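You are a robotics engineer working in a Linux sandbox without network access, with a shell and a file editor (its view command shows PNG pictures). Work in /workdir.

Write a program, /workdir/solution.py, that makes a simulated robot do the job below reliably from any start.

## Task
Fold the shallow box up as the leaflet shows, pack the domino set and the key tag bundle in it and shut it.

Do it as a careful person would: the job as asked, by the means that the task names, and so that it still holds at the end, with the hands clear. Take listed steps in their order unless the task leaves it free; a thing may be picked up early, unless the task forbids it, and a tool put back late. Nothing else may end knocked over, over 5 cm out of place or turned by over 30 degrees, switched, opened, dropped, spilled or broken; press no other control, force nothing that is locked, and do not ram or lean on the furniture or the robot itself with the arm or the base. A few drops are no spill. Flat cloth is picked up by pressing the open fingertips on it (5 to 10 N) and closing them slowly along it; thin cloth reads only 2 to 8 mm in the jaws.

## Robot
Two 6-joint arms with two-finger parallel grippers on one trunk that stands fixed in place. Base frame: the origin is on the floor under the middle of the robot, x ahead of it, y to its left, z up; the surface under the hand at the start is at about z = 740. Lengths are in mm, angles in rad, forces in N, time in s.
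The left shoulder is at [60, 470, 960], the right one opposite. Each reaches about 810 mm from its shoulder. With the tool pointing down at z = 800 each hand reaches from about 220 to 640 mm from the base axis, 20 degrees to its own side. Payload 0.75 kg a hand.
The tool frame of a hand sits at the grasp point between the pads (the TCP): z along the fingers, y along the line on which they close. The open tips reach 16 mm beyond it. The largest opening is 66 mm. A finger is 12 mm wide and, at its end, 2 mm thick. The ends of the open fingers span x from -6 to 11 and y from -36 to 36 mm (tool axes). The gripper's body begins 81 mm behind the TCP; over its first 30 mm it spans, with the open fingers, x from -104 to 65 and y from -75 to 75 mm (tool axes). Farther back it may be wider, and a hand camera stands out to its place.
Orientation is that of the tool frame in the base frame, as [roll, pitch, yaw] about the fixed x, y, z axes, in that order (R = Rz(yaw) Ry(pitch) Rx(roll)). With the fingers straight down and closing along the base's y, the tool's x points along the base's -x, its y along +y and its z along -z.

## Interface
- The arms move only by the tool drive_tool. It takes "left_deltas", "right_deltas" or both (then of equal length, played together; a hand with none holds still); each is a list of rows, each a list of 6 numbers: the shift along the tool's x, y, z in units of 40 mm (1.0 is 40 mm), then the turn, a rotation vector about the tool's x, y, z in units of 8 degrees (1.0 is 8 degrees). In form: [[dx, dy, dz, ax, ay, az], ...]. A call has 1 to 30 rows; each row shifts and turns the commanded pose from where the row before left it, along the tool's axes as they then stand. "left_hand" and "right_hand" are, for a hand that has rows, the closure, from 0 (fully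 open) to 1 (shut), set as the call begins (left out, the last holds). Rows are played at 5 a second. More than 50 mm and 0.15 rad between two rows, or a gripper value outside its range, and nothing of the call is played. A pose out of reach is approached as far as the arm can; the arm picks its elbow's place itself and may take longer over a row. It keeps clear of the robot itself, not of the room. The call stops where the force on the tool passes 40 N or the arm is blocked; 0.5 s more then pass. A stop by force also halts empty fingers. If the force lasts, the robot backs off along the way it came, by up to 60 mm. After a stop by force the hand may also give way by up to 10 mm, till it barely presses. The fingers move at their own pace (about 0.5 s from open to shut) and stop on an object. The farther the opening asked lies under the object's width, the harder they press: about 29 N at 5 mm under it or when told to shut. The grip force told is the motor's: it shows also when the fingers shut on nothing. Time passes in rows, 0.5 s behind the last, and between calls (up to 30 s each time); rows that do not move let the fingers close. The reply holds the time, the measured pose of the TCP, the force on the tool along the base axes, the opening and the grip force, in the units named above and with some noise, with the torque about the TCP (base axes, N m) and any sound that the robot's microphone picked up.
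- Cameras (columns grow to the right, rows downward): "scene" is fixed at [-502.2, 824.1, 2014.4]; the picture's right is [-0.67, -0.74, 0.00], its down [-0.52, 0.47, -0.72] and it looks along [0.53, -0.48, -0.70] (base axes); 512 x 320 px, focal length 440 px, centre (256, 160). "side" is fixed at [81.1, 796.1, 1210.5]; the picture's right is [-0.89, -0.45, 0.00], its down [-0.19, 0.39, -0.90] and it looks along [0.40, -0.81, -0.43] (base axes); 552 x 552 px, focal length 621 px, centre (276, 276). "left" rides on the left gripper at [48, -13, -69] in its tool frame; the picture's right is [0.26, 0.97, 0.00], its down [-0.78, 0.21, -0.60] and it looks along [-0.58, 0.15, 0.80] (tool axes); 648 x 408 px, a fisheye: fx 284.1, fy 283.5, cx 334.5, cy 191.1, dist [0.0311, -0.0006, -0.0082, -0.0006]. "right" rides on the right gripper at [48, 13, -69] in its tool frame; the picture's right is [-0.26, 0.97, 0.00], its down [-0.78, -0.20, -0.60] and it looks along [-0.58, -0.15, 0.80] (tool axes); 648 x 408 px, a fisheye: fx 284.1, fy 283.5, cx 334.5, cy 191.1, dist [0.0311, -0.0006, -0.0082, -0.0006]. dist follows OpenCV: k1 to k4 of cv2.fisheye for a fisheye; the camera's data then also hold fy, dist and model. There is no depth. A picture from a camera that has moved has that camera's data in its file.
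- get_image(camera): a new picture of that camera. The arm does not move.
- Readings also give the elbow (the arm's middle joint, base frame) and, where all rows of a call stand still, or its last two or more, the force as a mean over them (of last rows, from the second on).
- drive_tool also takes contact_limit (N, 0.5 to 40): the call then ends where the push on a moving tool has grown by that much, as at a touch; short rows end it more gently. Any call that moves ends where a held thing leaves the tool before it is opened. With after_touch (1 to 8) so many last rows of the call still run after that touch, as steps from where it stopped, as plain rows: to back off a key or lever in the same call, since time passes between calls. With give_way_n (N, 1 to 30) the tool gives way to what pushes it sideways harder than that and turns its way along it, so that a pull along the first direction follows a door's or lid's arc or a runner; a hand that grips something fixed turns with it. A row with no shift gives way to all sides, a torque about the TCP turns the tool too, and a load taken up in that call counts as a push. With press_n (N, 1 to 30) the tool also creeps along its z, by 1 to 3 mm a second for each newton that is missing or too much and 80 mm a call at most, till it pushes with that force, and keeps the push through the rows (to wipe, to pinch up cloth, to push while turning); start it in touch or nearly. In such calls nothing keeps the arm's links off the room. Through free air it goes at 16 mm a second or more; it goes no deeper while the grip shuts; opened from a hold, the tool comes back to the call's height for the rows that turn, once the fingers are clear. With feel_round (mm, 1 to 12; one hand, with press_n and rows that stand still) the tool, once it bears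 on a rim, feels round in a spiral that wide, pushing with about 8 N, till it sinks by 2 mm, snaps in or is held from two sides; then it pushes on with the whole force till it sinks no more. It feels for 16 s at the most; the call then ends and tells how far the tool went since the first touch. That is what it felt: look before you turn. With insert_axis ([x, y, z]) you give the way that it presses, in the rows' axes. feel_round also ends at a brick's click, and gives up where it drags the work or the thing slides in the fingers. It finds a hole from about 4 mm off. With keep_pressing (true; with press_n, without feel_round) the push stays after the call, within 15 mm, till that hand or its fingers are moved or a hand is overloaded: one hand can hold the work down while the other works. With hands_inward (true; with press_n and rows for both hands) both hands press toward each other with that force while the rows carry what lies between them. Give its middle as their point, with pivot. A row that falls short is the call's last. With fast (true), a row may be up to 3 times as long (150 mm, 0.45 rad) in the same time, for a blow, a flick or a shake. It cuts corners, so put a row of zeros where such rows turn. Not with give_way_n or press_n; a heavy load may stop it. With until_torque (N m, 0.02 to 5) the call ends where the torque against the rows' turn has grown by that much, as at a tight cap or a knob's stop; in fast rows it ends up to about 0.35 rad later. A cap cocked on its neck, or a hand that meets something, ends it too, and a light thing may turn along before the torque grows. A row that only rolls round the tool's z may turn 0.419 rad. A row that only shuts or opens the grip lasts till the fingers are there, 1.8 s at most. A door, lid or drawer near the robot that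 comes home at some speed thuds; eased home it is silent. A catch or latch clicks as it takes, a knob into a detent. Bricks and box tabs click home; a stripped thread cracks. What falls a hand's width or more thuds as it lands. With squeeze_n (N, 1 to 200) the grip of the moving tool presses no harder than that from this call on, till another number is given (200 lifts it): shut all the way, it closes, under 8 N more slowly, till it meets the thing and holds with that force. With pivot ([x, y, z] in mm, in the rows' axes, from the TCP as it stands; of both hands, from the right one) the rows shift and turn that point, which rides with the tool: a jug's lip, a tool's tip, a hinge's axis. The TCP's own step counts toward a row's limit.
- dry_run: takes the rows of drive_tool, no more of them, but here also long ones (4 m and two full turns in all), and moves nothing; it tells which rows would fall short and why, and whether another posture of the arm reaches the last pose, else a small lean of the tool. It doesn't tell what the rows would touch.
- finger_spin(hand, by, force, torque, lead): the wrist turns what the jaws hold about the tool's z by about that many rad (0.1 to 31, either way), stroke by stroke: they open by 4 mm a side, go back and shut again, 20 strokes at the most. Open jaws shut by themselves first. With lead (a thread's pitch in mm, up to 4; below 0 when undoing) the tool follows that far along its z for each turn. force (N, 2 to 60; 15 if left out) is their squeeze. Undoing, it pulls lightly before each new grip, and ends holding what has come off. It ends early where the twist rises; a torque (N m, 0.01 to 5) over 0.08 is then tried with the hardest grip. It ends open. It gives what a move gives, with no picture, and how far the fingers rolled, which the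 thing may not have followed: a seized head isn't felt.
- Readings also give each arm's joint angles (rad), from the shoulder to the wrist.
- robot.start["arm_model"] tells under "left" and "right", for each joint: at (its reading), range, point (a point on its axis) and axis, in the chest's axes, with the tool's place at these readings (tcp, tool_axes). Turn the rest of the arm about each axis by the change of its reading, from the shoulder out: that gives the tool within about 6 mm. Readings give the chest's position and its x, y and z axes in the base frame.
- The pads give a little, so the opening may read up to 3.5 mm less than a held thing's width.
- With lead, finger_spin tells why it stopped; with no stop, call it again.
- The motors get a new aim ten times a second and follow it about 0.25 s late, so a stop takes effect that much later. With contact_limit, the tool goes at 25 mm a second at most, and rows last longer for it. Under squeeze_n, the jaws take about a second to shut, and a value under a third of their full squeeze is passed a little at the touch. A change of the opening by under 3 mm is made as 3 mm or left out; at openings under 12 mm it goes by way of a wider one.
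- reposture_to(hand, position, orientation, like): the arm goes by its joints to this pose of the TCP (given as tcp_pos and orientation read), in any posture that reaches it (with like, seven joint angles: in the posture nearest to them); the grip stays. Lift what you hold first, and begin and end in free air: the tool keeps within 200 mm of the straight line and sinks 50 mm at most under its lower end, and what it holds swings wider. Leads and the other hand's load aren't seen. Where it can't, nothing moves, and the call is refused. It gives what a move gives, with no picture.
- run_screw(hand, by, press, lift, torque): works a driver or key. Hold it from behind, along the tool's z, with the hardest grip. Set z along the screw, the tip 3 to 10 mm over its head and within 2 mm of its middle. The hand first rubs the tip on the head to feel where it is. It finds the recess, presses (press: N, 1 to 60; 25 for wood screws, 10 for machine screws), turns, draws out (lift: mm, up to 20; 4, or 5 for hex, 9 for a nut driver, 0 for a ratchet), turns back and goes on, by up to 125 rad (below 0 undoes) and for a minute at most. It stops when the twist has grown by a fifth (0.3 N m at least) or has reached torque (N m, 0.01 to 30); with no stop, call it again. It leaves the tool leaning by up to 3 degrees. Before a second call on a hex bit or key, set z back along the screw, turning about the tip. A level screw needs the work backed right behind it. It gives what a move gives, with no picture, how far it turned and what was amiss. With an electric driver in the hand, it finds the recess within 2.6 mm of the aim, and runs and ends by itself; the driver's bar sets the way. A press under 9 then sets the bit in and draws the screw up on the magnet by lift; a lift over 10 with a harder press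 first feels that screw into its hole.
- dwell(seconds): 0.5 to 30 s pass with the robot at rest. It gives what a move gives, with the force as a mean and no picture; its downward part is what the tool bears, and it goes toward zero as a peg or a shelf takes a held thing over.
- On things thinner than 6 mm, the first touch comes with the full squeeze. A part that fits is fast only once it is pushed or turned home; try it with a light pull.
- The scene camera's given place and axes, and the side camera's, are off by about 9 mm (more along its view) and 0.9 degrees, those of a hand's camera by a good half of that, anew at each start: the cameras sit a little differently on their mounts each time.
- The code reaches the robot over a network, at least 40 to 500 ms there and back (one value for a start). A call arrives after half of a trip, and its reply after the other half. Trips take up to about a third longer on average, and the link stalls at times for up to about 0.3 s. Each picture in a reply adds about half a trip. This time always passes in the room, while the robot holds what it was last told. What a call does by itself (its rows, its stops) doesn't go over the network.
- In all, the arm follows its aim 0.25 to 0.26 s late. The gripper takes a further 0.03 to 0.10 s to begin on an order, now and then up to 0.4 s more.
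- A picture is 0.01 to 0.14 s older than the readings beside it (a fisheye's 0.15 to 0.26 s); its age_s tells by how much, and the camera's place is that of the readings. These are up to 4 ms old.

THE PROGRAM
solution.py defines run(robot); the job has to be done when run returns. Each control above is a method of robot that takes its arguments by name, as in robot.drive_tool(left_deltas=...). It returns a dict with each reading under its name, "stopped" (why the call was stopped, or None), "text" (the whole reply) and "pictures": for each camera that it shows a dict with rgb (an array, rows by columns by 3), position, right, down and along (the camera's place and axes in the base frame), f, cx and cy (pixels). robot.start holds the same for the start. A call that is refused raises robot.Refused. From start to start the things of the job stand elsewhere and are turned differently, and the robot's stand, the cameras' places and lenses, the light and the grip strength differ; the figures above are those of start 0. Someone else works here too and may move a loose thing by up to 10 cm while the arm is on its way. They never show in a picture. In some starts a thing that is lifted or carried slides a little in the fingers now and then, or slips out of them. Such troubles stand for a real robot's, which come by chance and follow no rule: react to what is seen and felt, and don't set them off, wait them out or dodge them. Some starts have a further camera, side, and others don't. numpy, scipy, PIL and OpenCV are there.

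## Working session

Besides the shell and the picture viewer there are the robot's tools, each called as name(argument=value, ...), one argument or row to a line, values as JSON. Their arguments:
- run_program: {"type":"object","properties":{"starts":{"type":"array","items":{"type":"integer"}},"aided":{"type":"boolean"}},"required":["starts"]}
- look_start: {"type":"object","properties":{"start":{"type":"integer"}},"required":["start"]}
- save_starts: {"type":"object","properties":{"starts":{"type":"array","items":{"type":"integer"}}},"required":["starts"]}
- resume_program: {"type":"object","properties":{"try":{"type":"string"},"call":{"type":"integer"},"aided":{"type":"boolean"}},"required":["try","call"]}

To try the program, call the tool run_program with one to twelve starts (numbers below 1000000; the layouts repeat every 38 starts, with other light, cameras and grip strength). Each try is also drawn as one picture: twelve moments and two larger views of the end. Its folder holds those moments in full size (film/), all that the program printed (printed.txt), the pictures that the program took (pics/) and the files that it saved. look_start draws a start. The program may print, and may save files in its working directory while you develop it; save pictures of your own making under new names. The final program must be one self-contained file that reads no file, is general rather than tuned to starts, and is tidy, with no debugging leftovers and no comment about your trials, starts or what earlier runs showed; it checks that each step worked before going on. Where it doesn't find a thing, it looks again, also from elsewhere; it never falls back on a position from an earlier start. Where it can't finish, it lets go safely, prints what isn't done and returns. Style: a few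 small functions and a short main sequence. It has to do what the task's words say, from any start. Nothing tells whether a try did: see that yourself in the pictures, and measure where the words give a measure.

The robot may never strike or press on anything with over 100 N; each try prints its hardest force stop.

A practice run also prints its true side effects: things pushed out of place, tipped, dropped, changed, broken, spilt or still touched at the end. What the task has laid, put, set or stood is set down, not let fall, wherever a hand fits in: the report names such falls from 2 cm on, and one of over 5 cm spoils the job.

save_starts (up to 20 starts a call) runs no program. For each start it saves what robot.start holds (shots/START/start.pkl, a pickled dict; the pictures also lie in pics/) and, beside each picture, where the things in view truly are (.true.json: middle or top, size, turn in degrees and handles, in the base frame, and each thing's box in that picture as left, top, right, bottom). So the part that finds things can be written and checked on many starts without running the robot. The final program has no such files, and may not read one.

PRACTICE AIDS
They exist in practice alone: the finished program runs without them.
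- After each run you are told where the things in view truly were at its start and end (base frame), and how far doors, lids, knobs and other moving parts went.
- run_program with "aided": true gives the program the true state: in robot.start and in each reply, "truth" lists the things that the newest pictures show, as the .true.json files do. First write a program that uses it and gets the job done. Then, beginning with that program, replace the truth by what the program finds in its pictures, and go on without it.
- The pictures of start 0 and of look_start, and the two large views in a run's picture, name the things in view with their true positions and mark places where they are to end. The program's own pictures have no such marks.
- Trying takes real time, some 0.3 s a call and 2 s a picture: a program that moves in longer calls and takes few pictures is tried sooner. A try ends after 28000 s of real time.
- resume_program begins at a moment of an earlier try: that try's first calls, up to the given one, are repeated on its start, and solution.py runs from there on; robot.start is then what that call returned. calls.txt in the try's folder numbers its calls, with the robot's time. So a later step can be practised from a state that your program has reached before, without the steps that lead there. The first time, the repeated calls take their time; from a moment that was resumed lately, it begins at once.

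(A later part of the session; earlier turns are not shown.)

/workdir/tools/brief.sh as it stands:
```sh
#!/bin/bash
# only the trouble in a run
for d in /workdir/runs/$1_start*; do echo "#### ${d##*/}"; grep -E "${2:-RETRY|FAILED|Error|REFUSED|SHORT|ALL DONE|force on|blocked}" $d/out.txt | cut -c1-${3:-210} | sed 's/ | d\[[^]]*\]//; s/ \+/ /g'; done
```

run_program(
  starts=[7,1,22,34,9,13],
  aided=true,
)

```text
start 7: the program ran to its end; ended at 1235 s after 995 calls; force stops 1, the hardest at 40 N; side effects: none; picture: runs/070_start7/film.png
truly, at the start (base frame, mm): shallow box middle [368.0, -83.0, 741.0], turned -13.0 degrees; domino set middle [639.0, -301.0, 753.0], turned -30.0 degrees; shallow box inside top [368.0, -82.0, 743.0], turned -13.0 degrees; key tag bundle middle [349.0, 271.0, 752.0], turned 25.0 degrees; shallow box inner wall middle [332.0, -242.0, 741.0], turned to 0.0 degrees (shut 90.0, open 0.0); shallow box wall top middle [338.0, -215.0, 741.0], turned to -0.0 degrees (shut 90.0, open 0.0); shallow box front wall middle [344.0, -187.0, 741.0], turned to -0.0 degrees (shut 90.0, open 0.0); shallow box left back ear middle [293.0, 43.0, 741.0], turned to 0.0 degrees (shut 90.0, open 0.0); shallow box right front ear middle [443.0, -211.0, 741.0], turned to -0.0 degrees (shut 90.0, open 0.0); shallow box left lid wing middle [326.0, 143.0, 741.0], turned to 0.0 degrees (shut 90.0, open 0.0); shallow box left front ear middle [245.0, -165.0, 741.0], turned to -0.0 degrees (shut 90.0, open 0.0); shallow box back wall middle [392.0, 21.0, 741.0], turned to -0.0 degrees (shut 90.0, open 0.0); shallow box lid middle [414.0, 120.0, 741.0], turned to 0.0 degrees (shut 90.0, open 0.0); shallow box left side middle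 [269.0, -61.0, 741.0], turned to -0.0 degrees (shut 90.0, open 0.0); shallow box right side middle [467.0, -106.0, 741.0], turned to -0.0 degrees (shut 90.0, open 0.0); shallow box lid flap middle [436.0, 214.0, 741.0], turned to 0.0 degrees (shut 90.0, open 0.0)
truly, at the end (base frame, mm): shallow box middle [423.0, -19.0, 741.0], turned -4.0 degrees; domino set middle [419.0, -43.0, 756.0], turned -5.0 degrees; shallow box inside top [423.0, -18.0, 743.0], turned -4.0 degrees; key tag bundle middle [427.0, 16.0, 755.0], turned -4.0 degrees; shallow box lid flap middle [434.0, 145.0, 930.0], turned to 73.6 degrees (shut 90.0, open 0.0); shallow box left lid wing middle [360.0, 117.0, 858.0], turned to 90.8 degrees (shut 90.0, open 0.0); shallow box lid middle [433.0, 129.0, 847.0], turned to 19.6 degrees (shut 90.0, open 0.0); shallow box right lid wing middle [507.0, 108.0, 858.0], turned to 78.7 degrees (shut 90.0, open 0.0); shallow box wall top middle [418.0, -98.0, 792.0], turned to 90.2 degrees (shut 90.0, open 0.0); shallow box front wall middle [418.0, -101.0, 767.0], turned to 89.4 degrees (shut 90.0, open 0.0); shallow box inner wall middle [418.0, -94.0, 767.0], turned to 89.0 degrees (shut 90.0, open 0.0); shallow box back wall middle [430.0, 80.0, 760.0], turned to 45.7 degrees (shut 90.0, open 0.0); shallow box left back ear middle [379.0, 56.0, 766.0], turned to 102.7 degrees (shut 90.0, open 0.0)
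truly, parts that move: shallow box inner wall turns from 90 (shut) to 0 (open) degrees: 0 at the start, -0.1 to 109.4 on the way, 89 at the end; shallow box wall top turns from 90 (shut) to 0 (open) degrees: -0 at the start, -0 to 97.8 on the way, 90.2 at the end; shallow box front wall turns from 90 (shut) to 0 (open) degrees: -0 at the start, -0.1 to 90.5 on the way, 89.4 at the end; shallow box left back ear turns from 90 (shut) to 0 (open) degrees: 0 at the start, -77.1 to 172 on the way, 102.7 at the end; shallow box right front ear turns from 90 (shut) to 0 (open) degrees: -0 at the start, -78.5 to 146.2 on the way, 89.6 at the end; shallow box left lid wing turns from 90 (shut) to 0 (open) degrees: 0 at the start, 0 to 152.7 on the way, 90.8 at the end; shallow box left front ear turns from 90 (shut) to 0 (open) degrees: -0 at the start, -77.1 to 150.4 on the way, 89.6 at the end; shallow box back wall turns from 90 (shut) to 0 (open) degrees: -0 at the start, -0.2 to 91.3 on the way, 45.7 at the end
994 at [423.8 -3.6 -4] back=88 lid=92 flap=86 | d[0.4 14.5 -0] BW46 LF74 lid20
ALL DONE
real 1156

start 1: the program ran to its end; ended at 417 s after 323 calls; force stops 1, the hardest at 43 N; side effects: none; picture: runs/070_start1/film.png
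truly, at the start (base frame, mm): shallow box middle [442.0, -202.0, 741.0], turned 9.0 degrees; domino set middle [521.0, -442.0, 753.0], turned 25.0 degrees; shallow box inside top [442.0, -201.0, 743.0], turned 9.0 degrees; key tag bundle middle [576.0, 280.0, 752.0], turned 99.0 degrees; shallow box inner wall middle [467.0, -363.0, 741.0], turned to 0.0 degrees (shut 90.0, open 0.0); shallow box wall top middle [463.0, -336.0, 741.0], turned to -0.0 degrees (shut 90.0, open 0.0); shallow box left lid wing middle [319.0, -7.0, 741.0], turned to 0.0 degrees (shut 90.0, open 0.0); shallow box front wall middle [459.0, -308.0, 741.0], turned to -0.0 degrees (shut 90.0, open 0.0); shallow box lid flap middle [395.0, 99.0, 741.0], turned to 0.0 degrees (shut 90.0, open 0.0); shallow box left front ear middle [358.0, -324.0, 741.0], turned to -0.0 degrees (shut 90.0, open 0.0); shallow box lid middle [410.0, 4.0, 741.0], turned to 0.0 degrees (shut 90.0, open 0.0); shallow box right lid wing middle [500.0, 21.0, 741.0], turned to 0.0 degrees (shut 90.0, open 0.0); shallow box right front ear middle [559.0, -293.0, 741.0], turned to -0.0 degrees (shut 90.0, open 0.0); shallow box left back ear middle [325.0, -113.0, 741.0], turned to 0.0 degrees (shut 90.0, open 0.0); shallow box back wall middle [426.0, -97.0, 741.0], turned to -0.0 degrees (shut 90.0, open 0.0); shallow box left side middle [342.0, -218.0, 741.0], turned to -0.0 degrees (shut 90.0, open 0.0)
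truly, at the end (base frame, mm): shallow box middle [412.0, -100.0, 742.0], turned 4.0 degrees; domino set middle [521.0, -442.0, 753.0], turned 25.0 degrees; shallow box inside top [412.0, -98.0, 743.0], turned 4.0 degrees; key tag bundle middle [440.0, 431.0, 752.0], turned 180.0 degrees; shallow box inner wall middle [423.0, -263.0, 742.0], turned to -0.0 degrees (shut 90.0, open 0.0); shallow box left front ear middle [318.0, -214.0, 745.0], turned to 0.1 degrees (shut 90.0, open 0.0); shallow box wall top middle [421.0, -235.0, 742.0], turned to -0.0 degrees (shut 90.0, open 0.0); shallow box lid flap middle [390.0, 205.0, 742.0], turned to 0.0 degrees (shut 90.0, open 0.0); shallow box front wall middle [419.0, -206.0, 742.0], turned to 0.1 degrees (shut 90.0, open 0.0); shallow box right front ear middle [519.0, -200.0, 748.0], turned to -0.0 degrees (shut 90.0, open 0.0); shallow box left side middle [310.0, -107.0, 745.0], turned to 8.2 degrees (shut 90.0, open 0.0); shallow box left lid wing middle [306.0, 105.0, 742.0], turned to 0.1 degrees (shut 90.0, open 0.0); shallow box lid middle [397.0, 108.0, 741.0], turned to 0.0 degrees (shut 90.0, open 0.0); shallow box right lid wing middle [488.0, 117.0, 742.0], turned to 0.0 degrees (shut 90.0, open 0.0); shallow box right side middle [512.0, -93.0, 748.0], turned to 15.9 degrees (shut 90.0, open 0.0)
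truly, parts that move: shallow box inner wall turns from 90 (shut) to 0 (open) degrees: 0 at the start, 0 to 0 on the way, -0 at the end; shallow box wall top turns from 90 (shut) to 0 (open) degrees: -0 at the start, -0 to -0 on the way, -0 at the end; shallow box left lid wing turns from 90 (shut) to 0 (open) degrees: 0 at the start, 0 to 0.1 on the way, 0.1 at the end; shallow box front wall turns from 90 (shut) to 0 (open) degrees: -0 at the start, -0 to 0.1 on the way, 0.1 at the end; shallow box lid flap turns from 90 (shut) to 0 (open) degrees: 0 at the start, 0 to 0 on the way, 0 at the end; shallow box left front ear turns from 90 (shut) to 0 (open) degrees: -0 at the start, -0 to 0.1 on the way, 0.1 at the end; shallow box lid turns from 90 (shut) to 0 (open) degrees: 0 at the start, 0 to 0 on the way, 0 at the end; shallow box right lid wing turns from 90 (shut) to 0 (open) degrees: 0 at the start, 0 to 0.1 on the way, 0 at the end
FAILED 322 the flap slipped off the finger
323 failed r[-120,-292,249] e[2,1,-1] F[2,1,0] w66 l[-71,505,250] e[0,0,0] F[0,0,0] w0  
real 312

start 22: the program ran to its end; ended at 1191 s after 878 calls; force stops 0; side effects: none; picture: runs/070_start22/film.png
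truly, at the start (base frame, mm): shallow box middle [478.0, -72.0, 741.0], turned -2.0 degrees; domino set middle [548.0, -389.0, 753.0], turned 117.0 degrees; shallow box inside top [478.0, -71.0, 743.0], turned -2.0 degrees; key tag bundle middle [688.0, 360.0, 752.0], turned 140.0 degrees; shallow box left front ear middle [372.0, -176.0, 741.0], turned to -0.0 degrees (shut 90.0, open 0.0); shallow box front wall middle [473.0, -179.0, 741.0], turned to -0.0 degrees (shut 90.0, open 0.0); shallow box wall top middle [472.0, -207.0, 741.0], turned to -0.0 degrees (shut 90.0, open 0.0); shallow box inner wall middle [471.0, -235.0, 741.0], turned to 0.0 degrees (shut 90.0, open 0.0); shallow box left side middle [376.0, -68.0, 741.0], turned to -0.0 degrees (shut 90.0, open 0.0); shallow box right front ear middle [575.0, -184.0, 741.0], turned to -0.0 degrees (shut 90.0, open 0.0); shallow box left back ear middle [381.0, 38.0, 741.0], turned to 0.0 degrees (shut 90.0, open 0.0); shallow box right side middle [579.0, -77.0, 741.0], turned to -0.0 degrees (shut 90.0, open 0.0); shallow box back wall middle [482.0, 34.0, 741.0], turned to -0.0 degrees (shut 90.0, open 0.0); shallow box right back ear middle [584.0, 30.0, 741.0], turned to 0.0 degrees (shut 90.0, open 0.0); shallow box left lid wing middle [395.0, 143.0, 741.0], turned to 0.0 degrees (shut 90.0, open 0.0); shallow box lid middle [486.0, 136.0, 741.0], turned to 0.0 degrees (shut 90.0, open 0.0)
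truly, at the end (base frame, mm): shallow box inside top [442.0, -8.0, 743.0], turned 2.0 degrees; shallow box wall top middle [445.0, -88.0, 792.0], turned to 88.1 degrees (shut 90.0, open 0.0); shallow box front wall middle [445.0, -91.0, 767.0], turned to 89.4 degrees (shut 90.0, open 0.0); shallow box left back ear middle [390.0, 66.0, 767.0], turned to 91.2 degrees (shut 90.0, open 0.0); shallow box inner wall middle [445.0, -84.0, 767.0], turned to 91.1 degrees (shut 90.0, open 0.0); shallow box back wall middle [439.0, 73.0, 767.0], turned to 88.0 degrees (shut 90.0, open 0.0)
truly, parts that move: shallow box left front ear turns from 90 (shut) to 0 (open) degrees: -0 at the start, -77.7 to 149 on the way, 89.6 at the end; shallow box front wall turns from 90 (shut) to 0 (open) degrees: -0 at the start, -0.2 to 90.5 on the way, 89.4 at the end; shallow box wall top turns from 90 (shut) to 0 (open) degrees: -0 at the start, -0 to 97.5 on the way, 88.1 at the end; shallow box inner wall turns from 90 (shut) to 0 (open) degrees: 0 at the start, -0.2 to 109.1 on the way, 91.1 at the end; shallow box left side turns from 90 (shut) to 0 (open) degrees: -0 at the start, -0.2 to 160.6 on the way, 89.6 at the end; shallow box right front ear turns from 90 (shut) to 0 (open) degrees: -0 at the start, -78.8 to 147.8 on the way, 89.6 at the end; shallow box left back ear turns from 90 (shut) to 0 (open) degrees: 0 at the start, -77.7 to 172 on the way, 91.2 at the end; shallow box right side turns from 90 (shut) to 0 (open) degrees: -0 at the start, -0 to 160.9 on the way, 90.4 at the end
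877 at [440.2 -8.3 2.3] back=88 lid=92 flap=86 | d[-0.4 0.9 0.6] LF86 lid94
ALL DONE
real 1056

start 34: the program ran to its end; ended at 1146 s after 887 calls; force stops 0; side effects: none; picture: runs/070_start34/film.png
truly, at the start (base frame, mm): shallow box middle [501.0, 81.0, 741.0], turned 150.0 degrees; domino set middle [611.0, -311.0, 753.0], turned -109.0 degrees; shallow box inside top [500.0, 80.0, 743.0], turned 150.0 degrees; key tag bundle middle [525.0, 450.0, 752.0], turned 114.0 degrees; shallow box right lid wing middle [316.0, -56.0, 741.0], turned to 0.0 degrees (shut 90.0, open 0.0); shallow box lid middle [396.0, -99.0, 741.0], turned to -0.0 degrees (shut 90.0, open 0.0); shallow box lid flap middle [348.0, -183.0, 741.0], turned to 0.0 degrees (shut 90.0, open 0.0); shallow box right back ear middle [360.0, 40.0, 741.0], turned to 0.0 degrees (shut 90.0, open 0.0); shallow box right front ear middle [467.0, 225.0, 741.0], turned to -0.0 degrees (shut 90.0, open 0.0); shallow box back wall middle [447.0, -11.0, 741.0], turned to -0.0 degrees (shut 90.0, open 0.0); shallow box left lid wing middle [473.0, -148.0, 741.0], turned to 0.0 degrees (shut 90.0, open 0.0); shallow box inner wall middle [583.0, 222.0, 741.0], turned to -0.0 degrees (shut 90.0, open 0.0); shallow box wall top middle [569.0, 198.0, 741.0], turned to -0.0 degrees (shut 90.0, open 0.0); shallow box left back ear middle [535.0, -62.0, 741.0], turned to 0.0 degrees (shut 90.0, open 0.0); shallow box right side middle [413.0, 132.0, 741.0], turned to -0.0 degrees (shut 90.0, open 0.0); shallow box front wall middle [555.0, 173.0, 741.0], turned to -0.0 degrees (shut 90.0, open 0.0)
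truly, at the end (base frame, mm): shallow box middle [442.0, 2.0, 741.0], turned -180.0 degrees; domino set middle [442.0, -32.0, 756.0], turned 180.0 degrees; shallow box inside top [442.0, 0.0, 743.0], turned -180.0 degrees; key tag bundle middle [445.0, 26.0, 755.0], turned 180.0 degrees; shallow box wall top middle [442.0, 81.0, 792.0], turned to 87.0 degrees (shut 90.0, open 0.0); shallow box right front ear middle [395.0, 80.0, 767.0], turned to 89.6 degrees (shut 90.0, open 0.0); shallow box right back ear middle [394.0, -76.0, 767.0], turned to 90.7 degrees (shut 90.0, open 0.0); shallow box front wall middle [442.0, 84.0, 767.0], turned to 89.4 degrees (shut 90.0, open 0.0); shallow box back wall middle [443.0, -81.0, 767.0], turned to 87.6 degrees (shut 90.0, open 0.0); shallow box inner wall middle [442.0, 77.0, 767.0], turned to 92.2 degrees (shut 90.0, open 0.0); shallow box lid flap middle [442.0, 72.0, 769.0], turned to 86.5 degrees (shut 90.0, open 0.0); shallow box left back ear middle [491.0, -76.0, 767.0], turned to 90.5 degrees (shut 90.0, open 0.0)
truly, parts that move: shallow box right lid wing turns from 90 (shut) to 0 (open) degrees: 0 at the start, -0.2 to 156.7 on the way, 93.3 at the end; shallow box lid turns from 90 (shut) to 0 (open) degrees: -0 at the start, -0.3 to 93.3 on the way, 93.3 at the end; shallow box lid flap turns from 90 (shut) to 0 (open) degrees: 0 at the start, 0 to 109.8 on the way, 86.5 at the end; shallow box right back ear turns from 90 (shut) to 0 (open) degrees: 0 at the start, -74.6 to 172 on the way, 90.7 at the end; shallow box right front ear turns from 90 (shut) to 0 (open) degrees: -0 at the start, -74.7 to 149.3 on the way, 89.6 at the end; shallow box back wall turns from 90 (shut) to 0 (open) degrees: -0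 at the start, -0.1 to 90.9 on the way, 87.6 at the end; shallow box left lid wing turns from 90 (shut) to 0 (open) degrees: 0 at the start, 0 to 158.3 on the way, 94 at the end; shallow box inner wall turns from 90 (shut) to 0 (open) degrees: -0 at the start, -0.2 to 109.5 on the way, 92.2 at the end
886 at [446.4 -6.3 0.2] back=88 lid=92 flap=86 | d[0.3 -3.1 -0.3] LF86 lid93
ALL DONE
real 1024

start 9: the program ran to its end; ended at 590 s after 498 calls; force stops 0; side effects: none; picture: runs/070_start9/film.png
truly, at the start (base frame, mm): shallow box middle [395.0, 96.0, 741.0], turned -148.0 degrees; domino set middle [441.0, -310.0, 753.0], turned -174.0 degrees; shallow box inside top [396.0, 94.0, 743.0], turned -148.0 degrees; key tag bundle middle [579.0, 340.0, 752.0], turned 68.0 degrees; shallow box right back ear middle [365.0, -48.0, 741.0], turned to 0.0 degrees (shut 90.0, open 0.0); shallow box right lid wing middle [429.0, -132.0, 741.0], turned to 0.0 degrees (shut 90.0, open 0.0); shallow box front wall middle [339.0, 187.0, 741.0], turned to -0.0 degrees (shut 90.0, open 0.0); shallow box right side middle [308.0, 42.0, 741.0], turned to -0.0 degrees (shut 90.0, open 0.0); shallow box wall top middle [324.0, 211.0, 741.0], turned to -0.0 degrees (shut 90.0, open 0.0); shallow box back wall middle [451.0, 5.0, 741.0], turned to -0.0 degrees (shut 90.0, open 0.0); shallow box left front ear middle [425.0, 241.0, 741.0], turned to -0.0 degrees (shut 90.0, open 0.0); shallow box inner wall middle [309.0, 235.0, 741.0], turned to 0.0 degrees (shut 90.0, open 0.0); shallow box lid middle [505.0, -81.0, 741.0], turned to 0.0 degrees (shut 90.0, open 0.0); shallow box left side middle [481.0, 149.0, 741.0], turned to -0.0 degrees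 (shut 90.0, open 0.0); shallow box right front ear middle [252.0, 134.0, 741.0], turned to -0.0 degrees (shut 90.0, open 0.0); shallow box left back ear middle [537.0, 59.0, 741.0], turned to 0.0 degrees (shut 90.0, open 0.0)
truly, at the end (base frame, mm): shallow box middle [412.0, 99.0, 742.0], turned 177.0 degrees; domino set middle [441.0, -429.0, 753.0], turned 180.0 degrees; shallow box inside top [412.0, 97.0, 743.0], turned 177.0 degrees; key tag bundle middle [443.0, 432.0, 752.0], turned 0.0 degrees; shallow box inner wall middle [420.0, 261.0, 742.0], turned to -0.0 degrees (shut 90.0, open 0.0); shallow box right front ear middle [316.0, 211.0, 742.0], turned to 0.0 degrees (shut 90.0, open 0.0); shallow box wall top middle [419.0, 233.0, 742.0], turned to -0.0 degrees (shut 90.0, open 0.0); shallow box lid flap middle [396.0, -206.0, 742.0], turned to 0.1 degrees (shut 90.0, open 0.0); shallow box front wall middle [417.0, 205.0, 742.0], turned to 0.0 degrees (shut 90.0, open 0.0); shallow box left front ear middle [517.0, 201.0, 751.0], turned to 0.0 degrees (shut 90.0, open 0.0); shallow box right lid wing middle [310.0, -108.0, 742.0], turned to 0.0 degrees (shut 90.0, open 0.0); shallow box right side middle [310.0, 104.0, 742.0], turned to 0.0 degrees (shut 90.0, open 0.0); shallow box lid middle [401.0, -109.0, 741.0], turned to 0.0 degrees (shut 90.0, open 0.0); shallow box left lid wing middle [492.0, -117.0, 742.0], turned to 0.1 degrees (shut 90.0, open 0.0); shallow box left side middle [512.0, 93.0, 751.0], turned to 21.9 degrees (shut 90.0, open 0.0)
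truly, parts that move: shallow box right back ear turns from 90 (shut) to 0 (open) degrees: 0 at the start, 0 to 0 on the way, 0 at the end; shallow box right lid wing turns from 90 (shut) to 0 (open) degrees: 0 at the start, 0 to 0 on the way, 0 at the end; shallow box front wall turns from 90 (shut) to 0 (open) degrees: -0 at the start, -0 to -0 on the way, 0 at the end; shallow box right side turns from 90 (shut) to 0 (open) degrees: -0 at the start, -0 to 7.1 on the way, 0 at the end; shallow box wall top turns from 90 (shut) to 0 (open) degrees: -0 at the start, -0 to -0 on the way, -0 at the end; shallow box back wall turns from 90 (shut) to 0 (open) degrees: -0 at the start, -0 to -0 on the way, -0 at the end; shallow box left front ear turns from 90 (shut) to 0 (open) degrees: -0 at the start, -0 to -0 on the way, 0 at the end; shallow box inner wall turns from 90 (shut) to 0 (open) degrees: 0 at the start, 0 to 0 on the way, -0 at the end
FAILED 497 the flap slipped off the finger
498 failed l[-114,-294,250] e[3,1,0] F[2,1,0] w66 r[-75,504,250] e[0,0,0] F[0,0,0] w0  
real 450

start 13: the program ran to its end; ended at 232 s after 218 calls; force stops 0; side effects: none; picture: runs/070_start13/film.png
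truly, at the start (base frame, mm): shallow box middle [425.0, -68.0, 741.0], turned -10.0 degrees; domino set middle [697.0, -288.0, 753.0], turned -147.0 degrees; shallow box inside top [425.0, -66.0, 743.0], turned -10.0 degrees; key tag bundle middle [586.0, 337.0, 752.0], turned -77.0 degrees
truly, at the end (base frame, mm): shallow box middle [425.0, -68.0, 741.0], turned -10.0 degrees; domino set middle [697.0, -288.0, 753.0], turned -147.0 degrees; shallow box inside top [425.0, -66.0, 743.0], turned -10.0 degrees; key tag bundle middle [586.0, 337.0, 752.0], turned -77.0 degrees; shallow box inner wall middle [396.0, -229.0, 741.0], turned to 0.0 degrees (shut 90.0, open 0.0); shallow box wall top middle [401.0, -201.0, 741.0], turned to -0.0 degrees (shut 90.0, open 0.0); shallow box lid flap middle [480.0, 232.0, 741.0], turned to 0.0 degrees (shut 90.0, open 0.0); shallow box left lid wing middle [373.0, 156.0, 741.0], turned to 0.0 degrees (shut 90.0, open 0.0); shallow box left front ear middle [306.0, -156.0, 741.0], turned to -0.0 degrees (shut 90.0, open 0.0); shallow box front wall middle [406.0, -173.0, 741.0], turned to -0.0 degrees (shut 90.0, open 0.0); shallow box right front ear middle [506.0, -192.0, 741.0], turned to -0.0 degrees (shut 90.0, open 0.0); shallow box lid middle [462.0, 137.0, 741.0], turned to 0.0 degrees (shut 90.0, open 0.0); shallow box left back ear middle [344.0, 55.0, 741.0], turned to 0.0 degrees (shut 90.0, open 0.0); shallow box left side middle [325.0, -50.0, 741.0], turned to -0.0 degrees (shut 90.0, open 0.0); shallow box right lid wing middle [553.0, 124.0, 741.0], turned to 0.0 degrees (shut 90.0, open 0.0)
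truly, parts that move: shallow box inner wall turns from 90 (shut) to 0 (open) degrees: 0 at the start, 0 to 0 on the way, 0 at the end; shallow box wall top turns from 90 (shut) to 0 (open) degrees: -0 at the start, -0 to -0 on the way, -0 at the end; shallow box left front ear turns from 90 (shut) to 0 (open) degrees: -0 at the start, -0 to -0 on the way, -0 at the end; shallow box front wall turns from 90 (shut) to 0 (open) degrees: -0 at the start, -0 to -0 on the way, -0 at the end; shallow box right front ear turns from 90 (shut) to 0 (open) degrees: -0 at the start, -0 to -0 on the way, -0 at the end; shallow box left side turns from 90 (shut) to 0 (open) degrees: -0 at the start, -0 to -0 on the way, -0 at the end; shallow box lid flap turns from 90 (shut) to 0 (open) degrees: 0 at the start, 0 to 0 on the way, 0 at the end; shallow box left lid wing turns from 90 (shut) to 0 (open) degrees: 0 at the start, 0 to 0 on the way, 0 at the end
FAILED 217 the domino set was not found
218 failed r[-53,-350,250] e[1,1,0] F[0,1,0] w66 l[-191,436,249] e[2,-1,-1] F[2,0,1] w66  
real 153
```

```bash
cd /workdir; tools/brief.sh 070; tools/brief.sh 070 "prise" 130
```

```text
#### 070_start1
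233 STOP in row 4 (right hand): the force on the tool passed its limit 
234 RETRY stopped in row 4 (right hand): the force on the tool passed its limit at 43 N (the readings are from after the stop); the commanded pose is now the measured one r[-67,-58,9] e[0,0,6] F[-1,-1,6] w66 l[
259 SHORT ints allow a turn about the tool's z of: [4.014, -2.094]
267 RETRY the flap slipped off the finger r[-67,-48,136] e[1,-1,-4] F[2,2,-2] w66 l[-90,501,250] e[1,0,0] F[1,1,0] w0 
319 RETRY the flap slipped off the finger r[-68,-49,136] e[0,-1,-4] F[2,2,-1] w66 l[-71,505,250] e[0,0,0] F[-1,-1,0] w0 
FAILED 322 the flap slipped off the finger
#### 070_start13
106 RETRY the domino set was not found r[-53,-350,250] e[2,1,0] F[2,1,1] w66 l[-190,436,250] e[4,-1,0] F[2,0,0] w66 
168 RETRY the domino set was not found r[-52,-350,250] e[2,1,0] F[2,0,1] w66 l[-189,436,250] e[4,-1,0] F[2,0,-1] w66 
213 RETRY the domino set was not found r[-52,-350,250] e[2,1,0] F[0,1,0] w66 l[-189,437,250] e[4,0,0] F[1,0,0] w66 
FAILED 217 the domino set was not found
#### 070_start22
545 SHORT _elbow: [29.0, -479.2, 1264.0]
703 RETRY the domino set has slipped out of the hand r[-1,-23,93] e[0,0,0] F[-4,-3,0] w0 l[-118,410,249] e[1,0,-1] F[2,-1,1] w66 
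ALL DONE
#### 070_start34
ALL DONE
#### 070_start7
288 RETRY the flap slipped off the finger r[-61,-46,137] e[1,0,-3] F[2,3,-2] w66 l[-104,499,251] e[1,0,1] F[0,-1,0] w0 
494 STOP in row 2 (right hand): the force on the tool passed its limit 
495 RETRY stopped in row 2 (right hand): the force on the tool passed its limit at 40 N (the readings are from after the stop); the commanded pose is now the measured one r[-2,-78,3] e[-2,0,-5] F[0,0,1] w20 l[1
544 RETRY the tabs are not in their slots r[-69,-34,136] e[2,0,-4] F[1,3,-1] w66 l[0,82,1] e[4,7,-1] F[-2,3,29] w0 
707 SHORT oints allow a turn about the tool's z of: [4.014, -1.92]
ALL DONE
#### 070_start9
131 RETRY the key tag bundle is not between the fingers l[284,-110,14] e[1,0,2] F[0,-1,0] w0 r[-332,379,249] e[1,1,-1] F[2,0,0] w51 
160 RETRY the key tag bundle has slipped out of the hand l[216,-262,89] e[0,0,0] F[2,2,-2] w0 r[-332,379,249] e[0,0,-1] F[2,0,1] w63 
292 RETRY the flap slipped off the finger l[-52,-54,137] e[0,1,-3] F[2,2,-1] w66 r[-141,485,250] e[1,-1,0] F[0,0,-1] w0 
406 SHORT elbow: [33.8, -477.0, 1265.0]
414 RETRY the flap slipped off the finger l[-63,-50,136] e[1,0,-4] F[1,2,0] w66 r[-103,499,250] e[1,0,0] F[1,-1,0] w0 
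440 SHORT _elbow: [33.1, -476.9, 1265.0]
448 RETRY the flap slipped off the finger l[-65,-49,137] e[1,1,-3] F[2,1,0] w66 r[-91,501,250] e[0,0,0] F[-1,0,0] w0 
486 SHORT _elbow: [31.9, -477.0, 1265.1]
494 RETRY the flap slipped off the finger l[-64,-50,137] e[1,1,-3] F[1,1,-1] w66 r[-75,504,250] e[0,0,1] F[0,-1,0] w0 
FAILED 497 the flap slipped off the finger
#### 070_start1
. . . . 9.5 9.5 b9.9 | . . . 4.2 4.0 3.0 1.1 -6.7 192 prise r[59,-56,2] e[-8,1,-1] F[4,0,26] w43 RS16
. . . 6.4 3.4 b4.3 | . -4.0 -4.2 -7.8 258 prise r[-68,-63,4] e[4,-4,-3] F[-4,3,19] w42 
. . . . 6.4 6.4 b6.4 | . . . 0.2 0.0 -0.6 -7.8 310 prise r[-65,-68,3] e[5,-7,-4] F[-6,3,18] w42 LS8
#### 070_start13
#### 070_start22
. . . . . 5.6 5.6 b6.9 | . . . 4.3 2.4 1.7 -0.7 -7.1 192 prise r[63,-56,0] e[-7,2,0] F[6,0,21] w43 RS15
8.7 8.7 b9.1 | . . . . . . 8.3 7.8 6.6 3.9 2.2 249 prise r[-65,-61,1] e[3,-2,-1] F[-5,6,21] w52 LS57
. . . 8.0 8.0 b8.3 | . . 4.8 4.4 4.1 3.6 2.7 294 prise r[-9,-118,2] e[-7,12,-2] F[5,-4,23] w50 IW38 WT10
. . . . 8.7 8.9 b8.5 | . . . 8.0 7.7 6.6 3.2 2.1 484 prise l[59,233,3] e[-4,-2,1] F[7,-1,19] w43 RLW52
10.0 10.0 b9.3 | . . . . . . 9.9 9.4 7.8 5.5 3.2 515 prise l[-60,237,3] e[2,3,-1] F[-5,-5,22] w44 LLW60
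. . 8.6 8.6 b8.1 | . . 6.5 6.2 5.3 4.1 3.0 544 prise l[-10,270,4] e[-6,-7,0] F[6,7,23] w43 LF51
#### 070_start34
. . . . 9.0 9.0 b9.6 | . . . 5.2 4.9 4.0 2.9 0.2 219 prise l[64,-58,0] e[-3,1,2] F[9,1,22] w50 LS49
6.5 6.5 b9.0 | . . . . . . 6.4 5.8 4.8 3.4 1.9 268 prise l[-66,-61,0] e[2,-1,0] F[-6,6,23] w52 RS56
. . . 6.8 6.8 b8.6 | . . 5.5 5.3 4.7 4.7 3.5 298 prise l[-7,-123,1] e[-4,7,-1] F[5,-7,24] w51 IW35 WT13
. . . . 8.6 8.6 b8.5 | . . 8.0 7.7 6.6 4.9 3.2 536 prise r[60,234,2] e[-3,-1,3] F[8,0,22] w44 LLW54
7.9 7.9 b9.1 | . . . . . . 7.7 7.3 6.1 4.5 3.0 567 prise r[-61,237,2] e[2,1,0] F[-6,-6,23] w44 RLW58
. . . 5.0 5.0 b6.6 | . . . 3.2 2.9 2.3 1.6 0.8 598 prise r[-6,272,3] e[-4,-6,-1] F[7,7,24] w41 LF48
#### 070_start7
. . . . 5.4 5.4 b6.1 | . . 4.9 3.1 2.4 1.2 0.3 234 prise r[66,-56,2] e[-5,1,1] F[6,0,24] w50 RS48
. . . 7.7 7.9 b8.2 | . . 6.5 6.2 5.2 -0.7 279 prise r[-63,-65,1] e[5,-5,-3] F[-4,5,19] w49 LS7
. . . 7.0 7.2 b9.3 | . . 4.7 4.4 2.1 1.2 0.0 331 prise r[-65,-66,1] e[2,-4,-2] F[-6,4,22] w50 LS56
. . . . 7.2 7.4 b7.7 | . . 6.5 6.2 5.7 5.0 4.0 362 prise r[-6,-126,2] e[-4,4,-2] F[5,-7,25] w51 IW36 WT13
. . . 9.5 9.7 b8.7 | . . . 8.3 7.8 6.9 5.3 3.5 644 prise l[59,235,-1] e[-4,-1,2] F[4,2,28] w45 RLW56
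. . . . 7.4 7.6 b8.0 | . . . 4.8 4.3 3.6 2.7 1.5 676 prise l[-60,240,1] e[4,3,-1] F[-5,-6,22] w43 LLW50
. . . 8.0 8.0 b8.2 | . . 7.8 7.3 6.4 5.2 3.8 706 prise l[-11,270,0] e[-6,-7,-1] F[5,5,21] w44 LF52
#### 070_start9
. . . . 7.7 7.9 b8.2 | . . . 6.6 6.1 -4.3 283 prise l[61,-58,0] e[-7,1,0] F[4,-3,19] w46 LS4
. . . . 8.2 8.2 b9.4 | . . . 6.1 5.9 4.9 2.0 0.8 347 prise l[62,-58,1] e[-5,2,2] F[8,1,25] w51 LS52
. . . . 9.1 9.1 b9.7 | . . 6.8 6.3 -1.3 405 prise l[-63,-64,1] e[3,-2,-2] F[-5,5,17] w48 
. . . . 7.9 4.5 b6.1 | . . 3.6 3.3 -4.9 439 prise l[-66,-63,1] e[5,-3,-2] F[-3,4,18] w45 
. . . 6.3 6.6 b6.9 | . 3.8 3.6 -4.0 485 prise l[-66,-62,1] e[3,-2,-2] F[-6,5,19] w46 
```

```bash
cd /workdir; ls; wc -l src/*.py
```

```text
dev
pics
runs
shots
solution.py
src
src_061
src_066
src_068
start0
tools
v
  319 src/core.py
   91 src/dev.py
    1 src/exp.py
  125 src/look.py
  284 src/main.py
  335 src/skills.py
  263 src/vision.py
 1418 total
```

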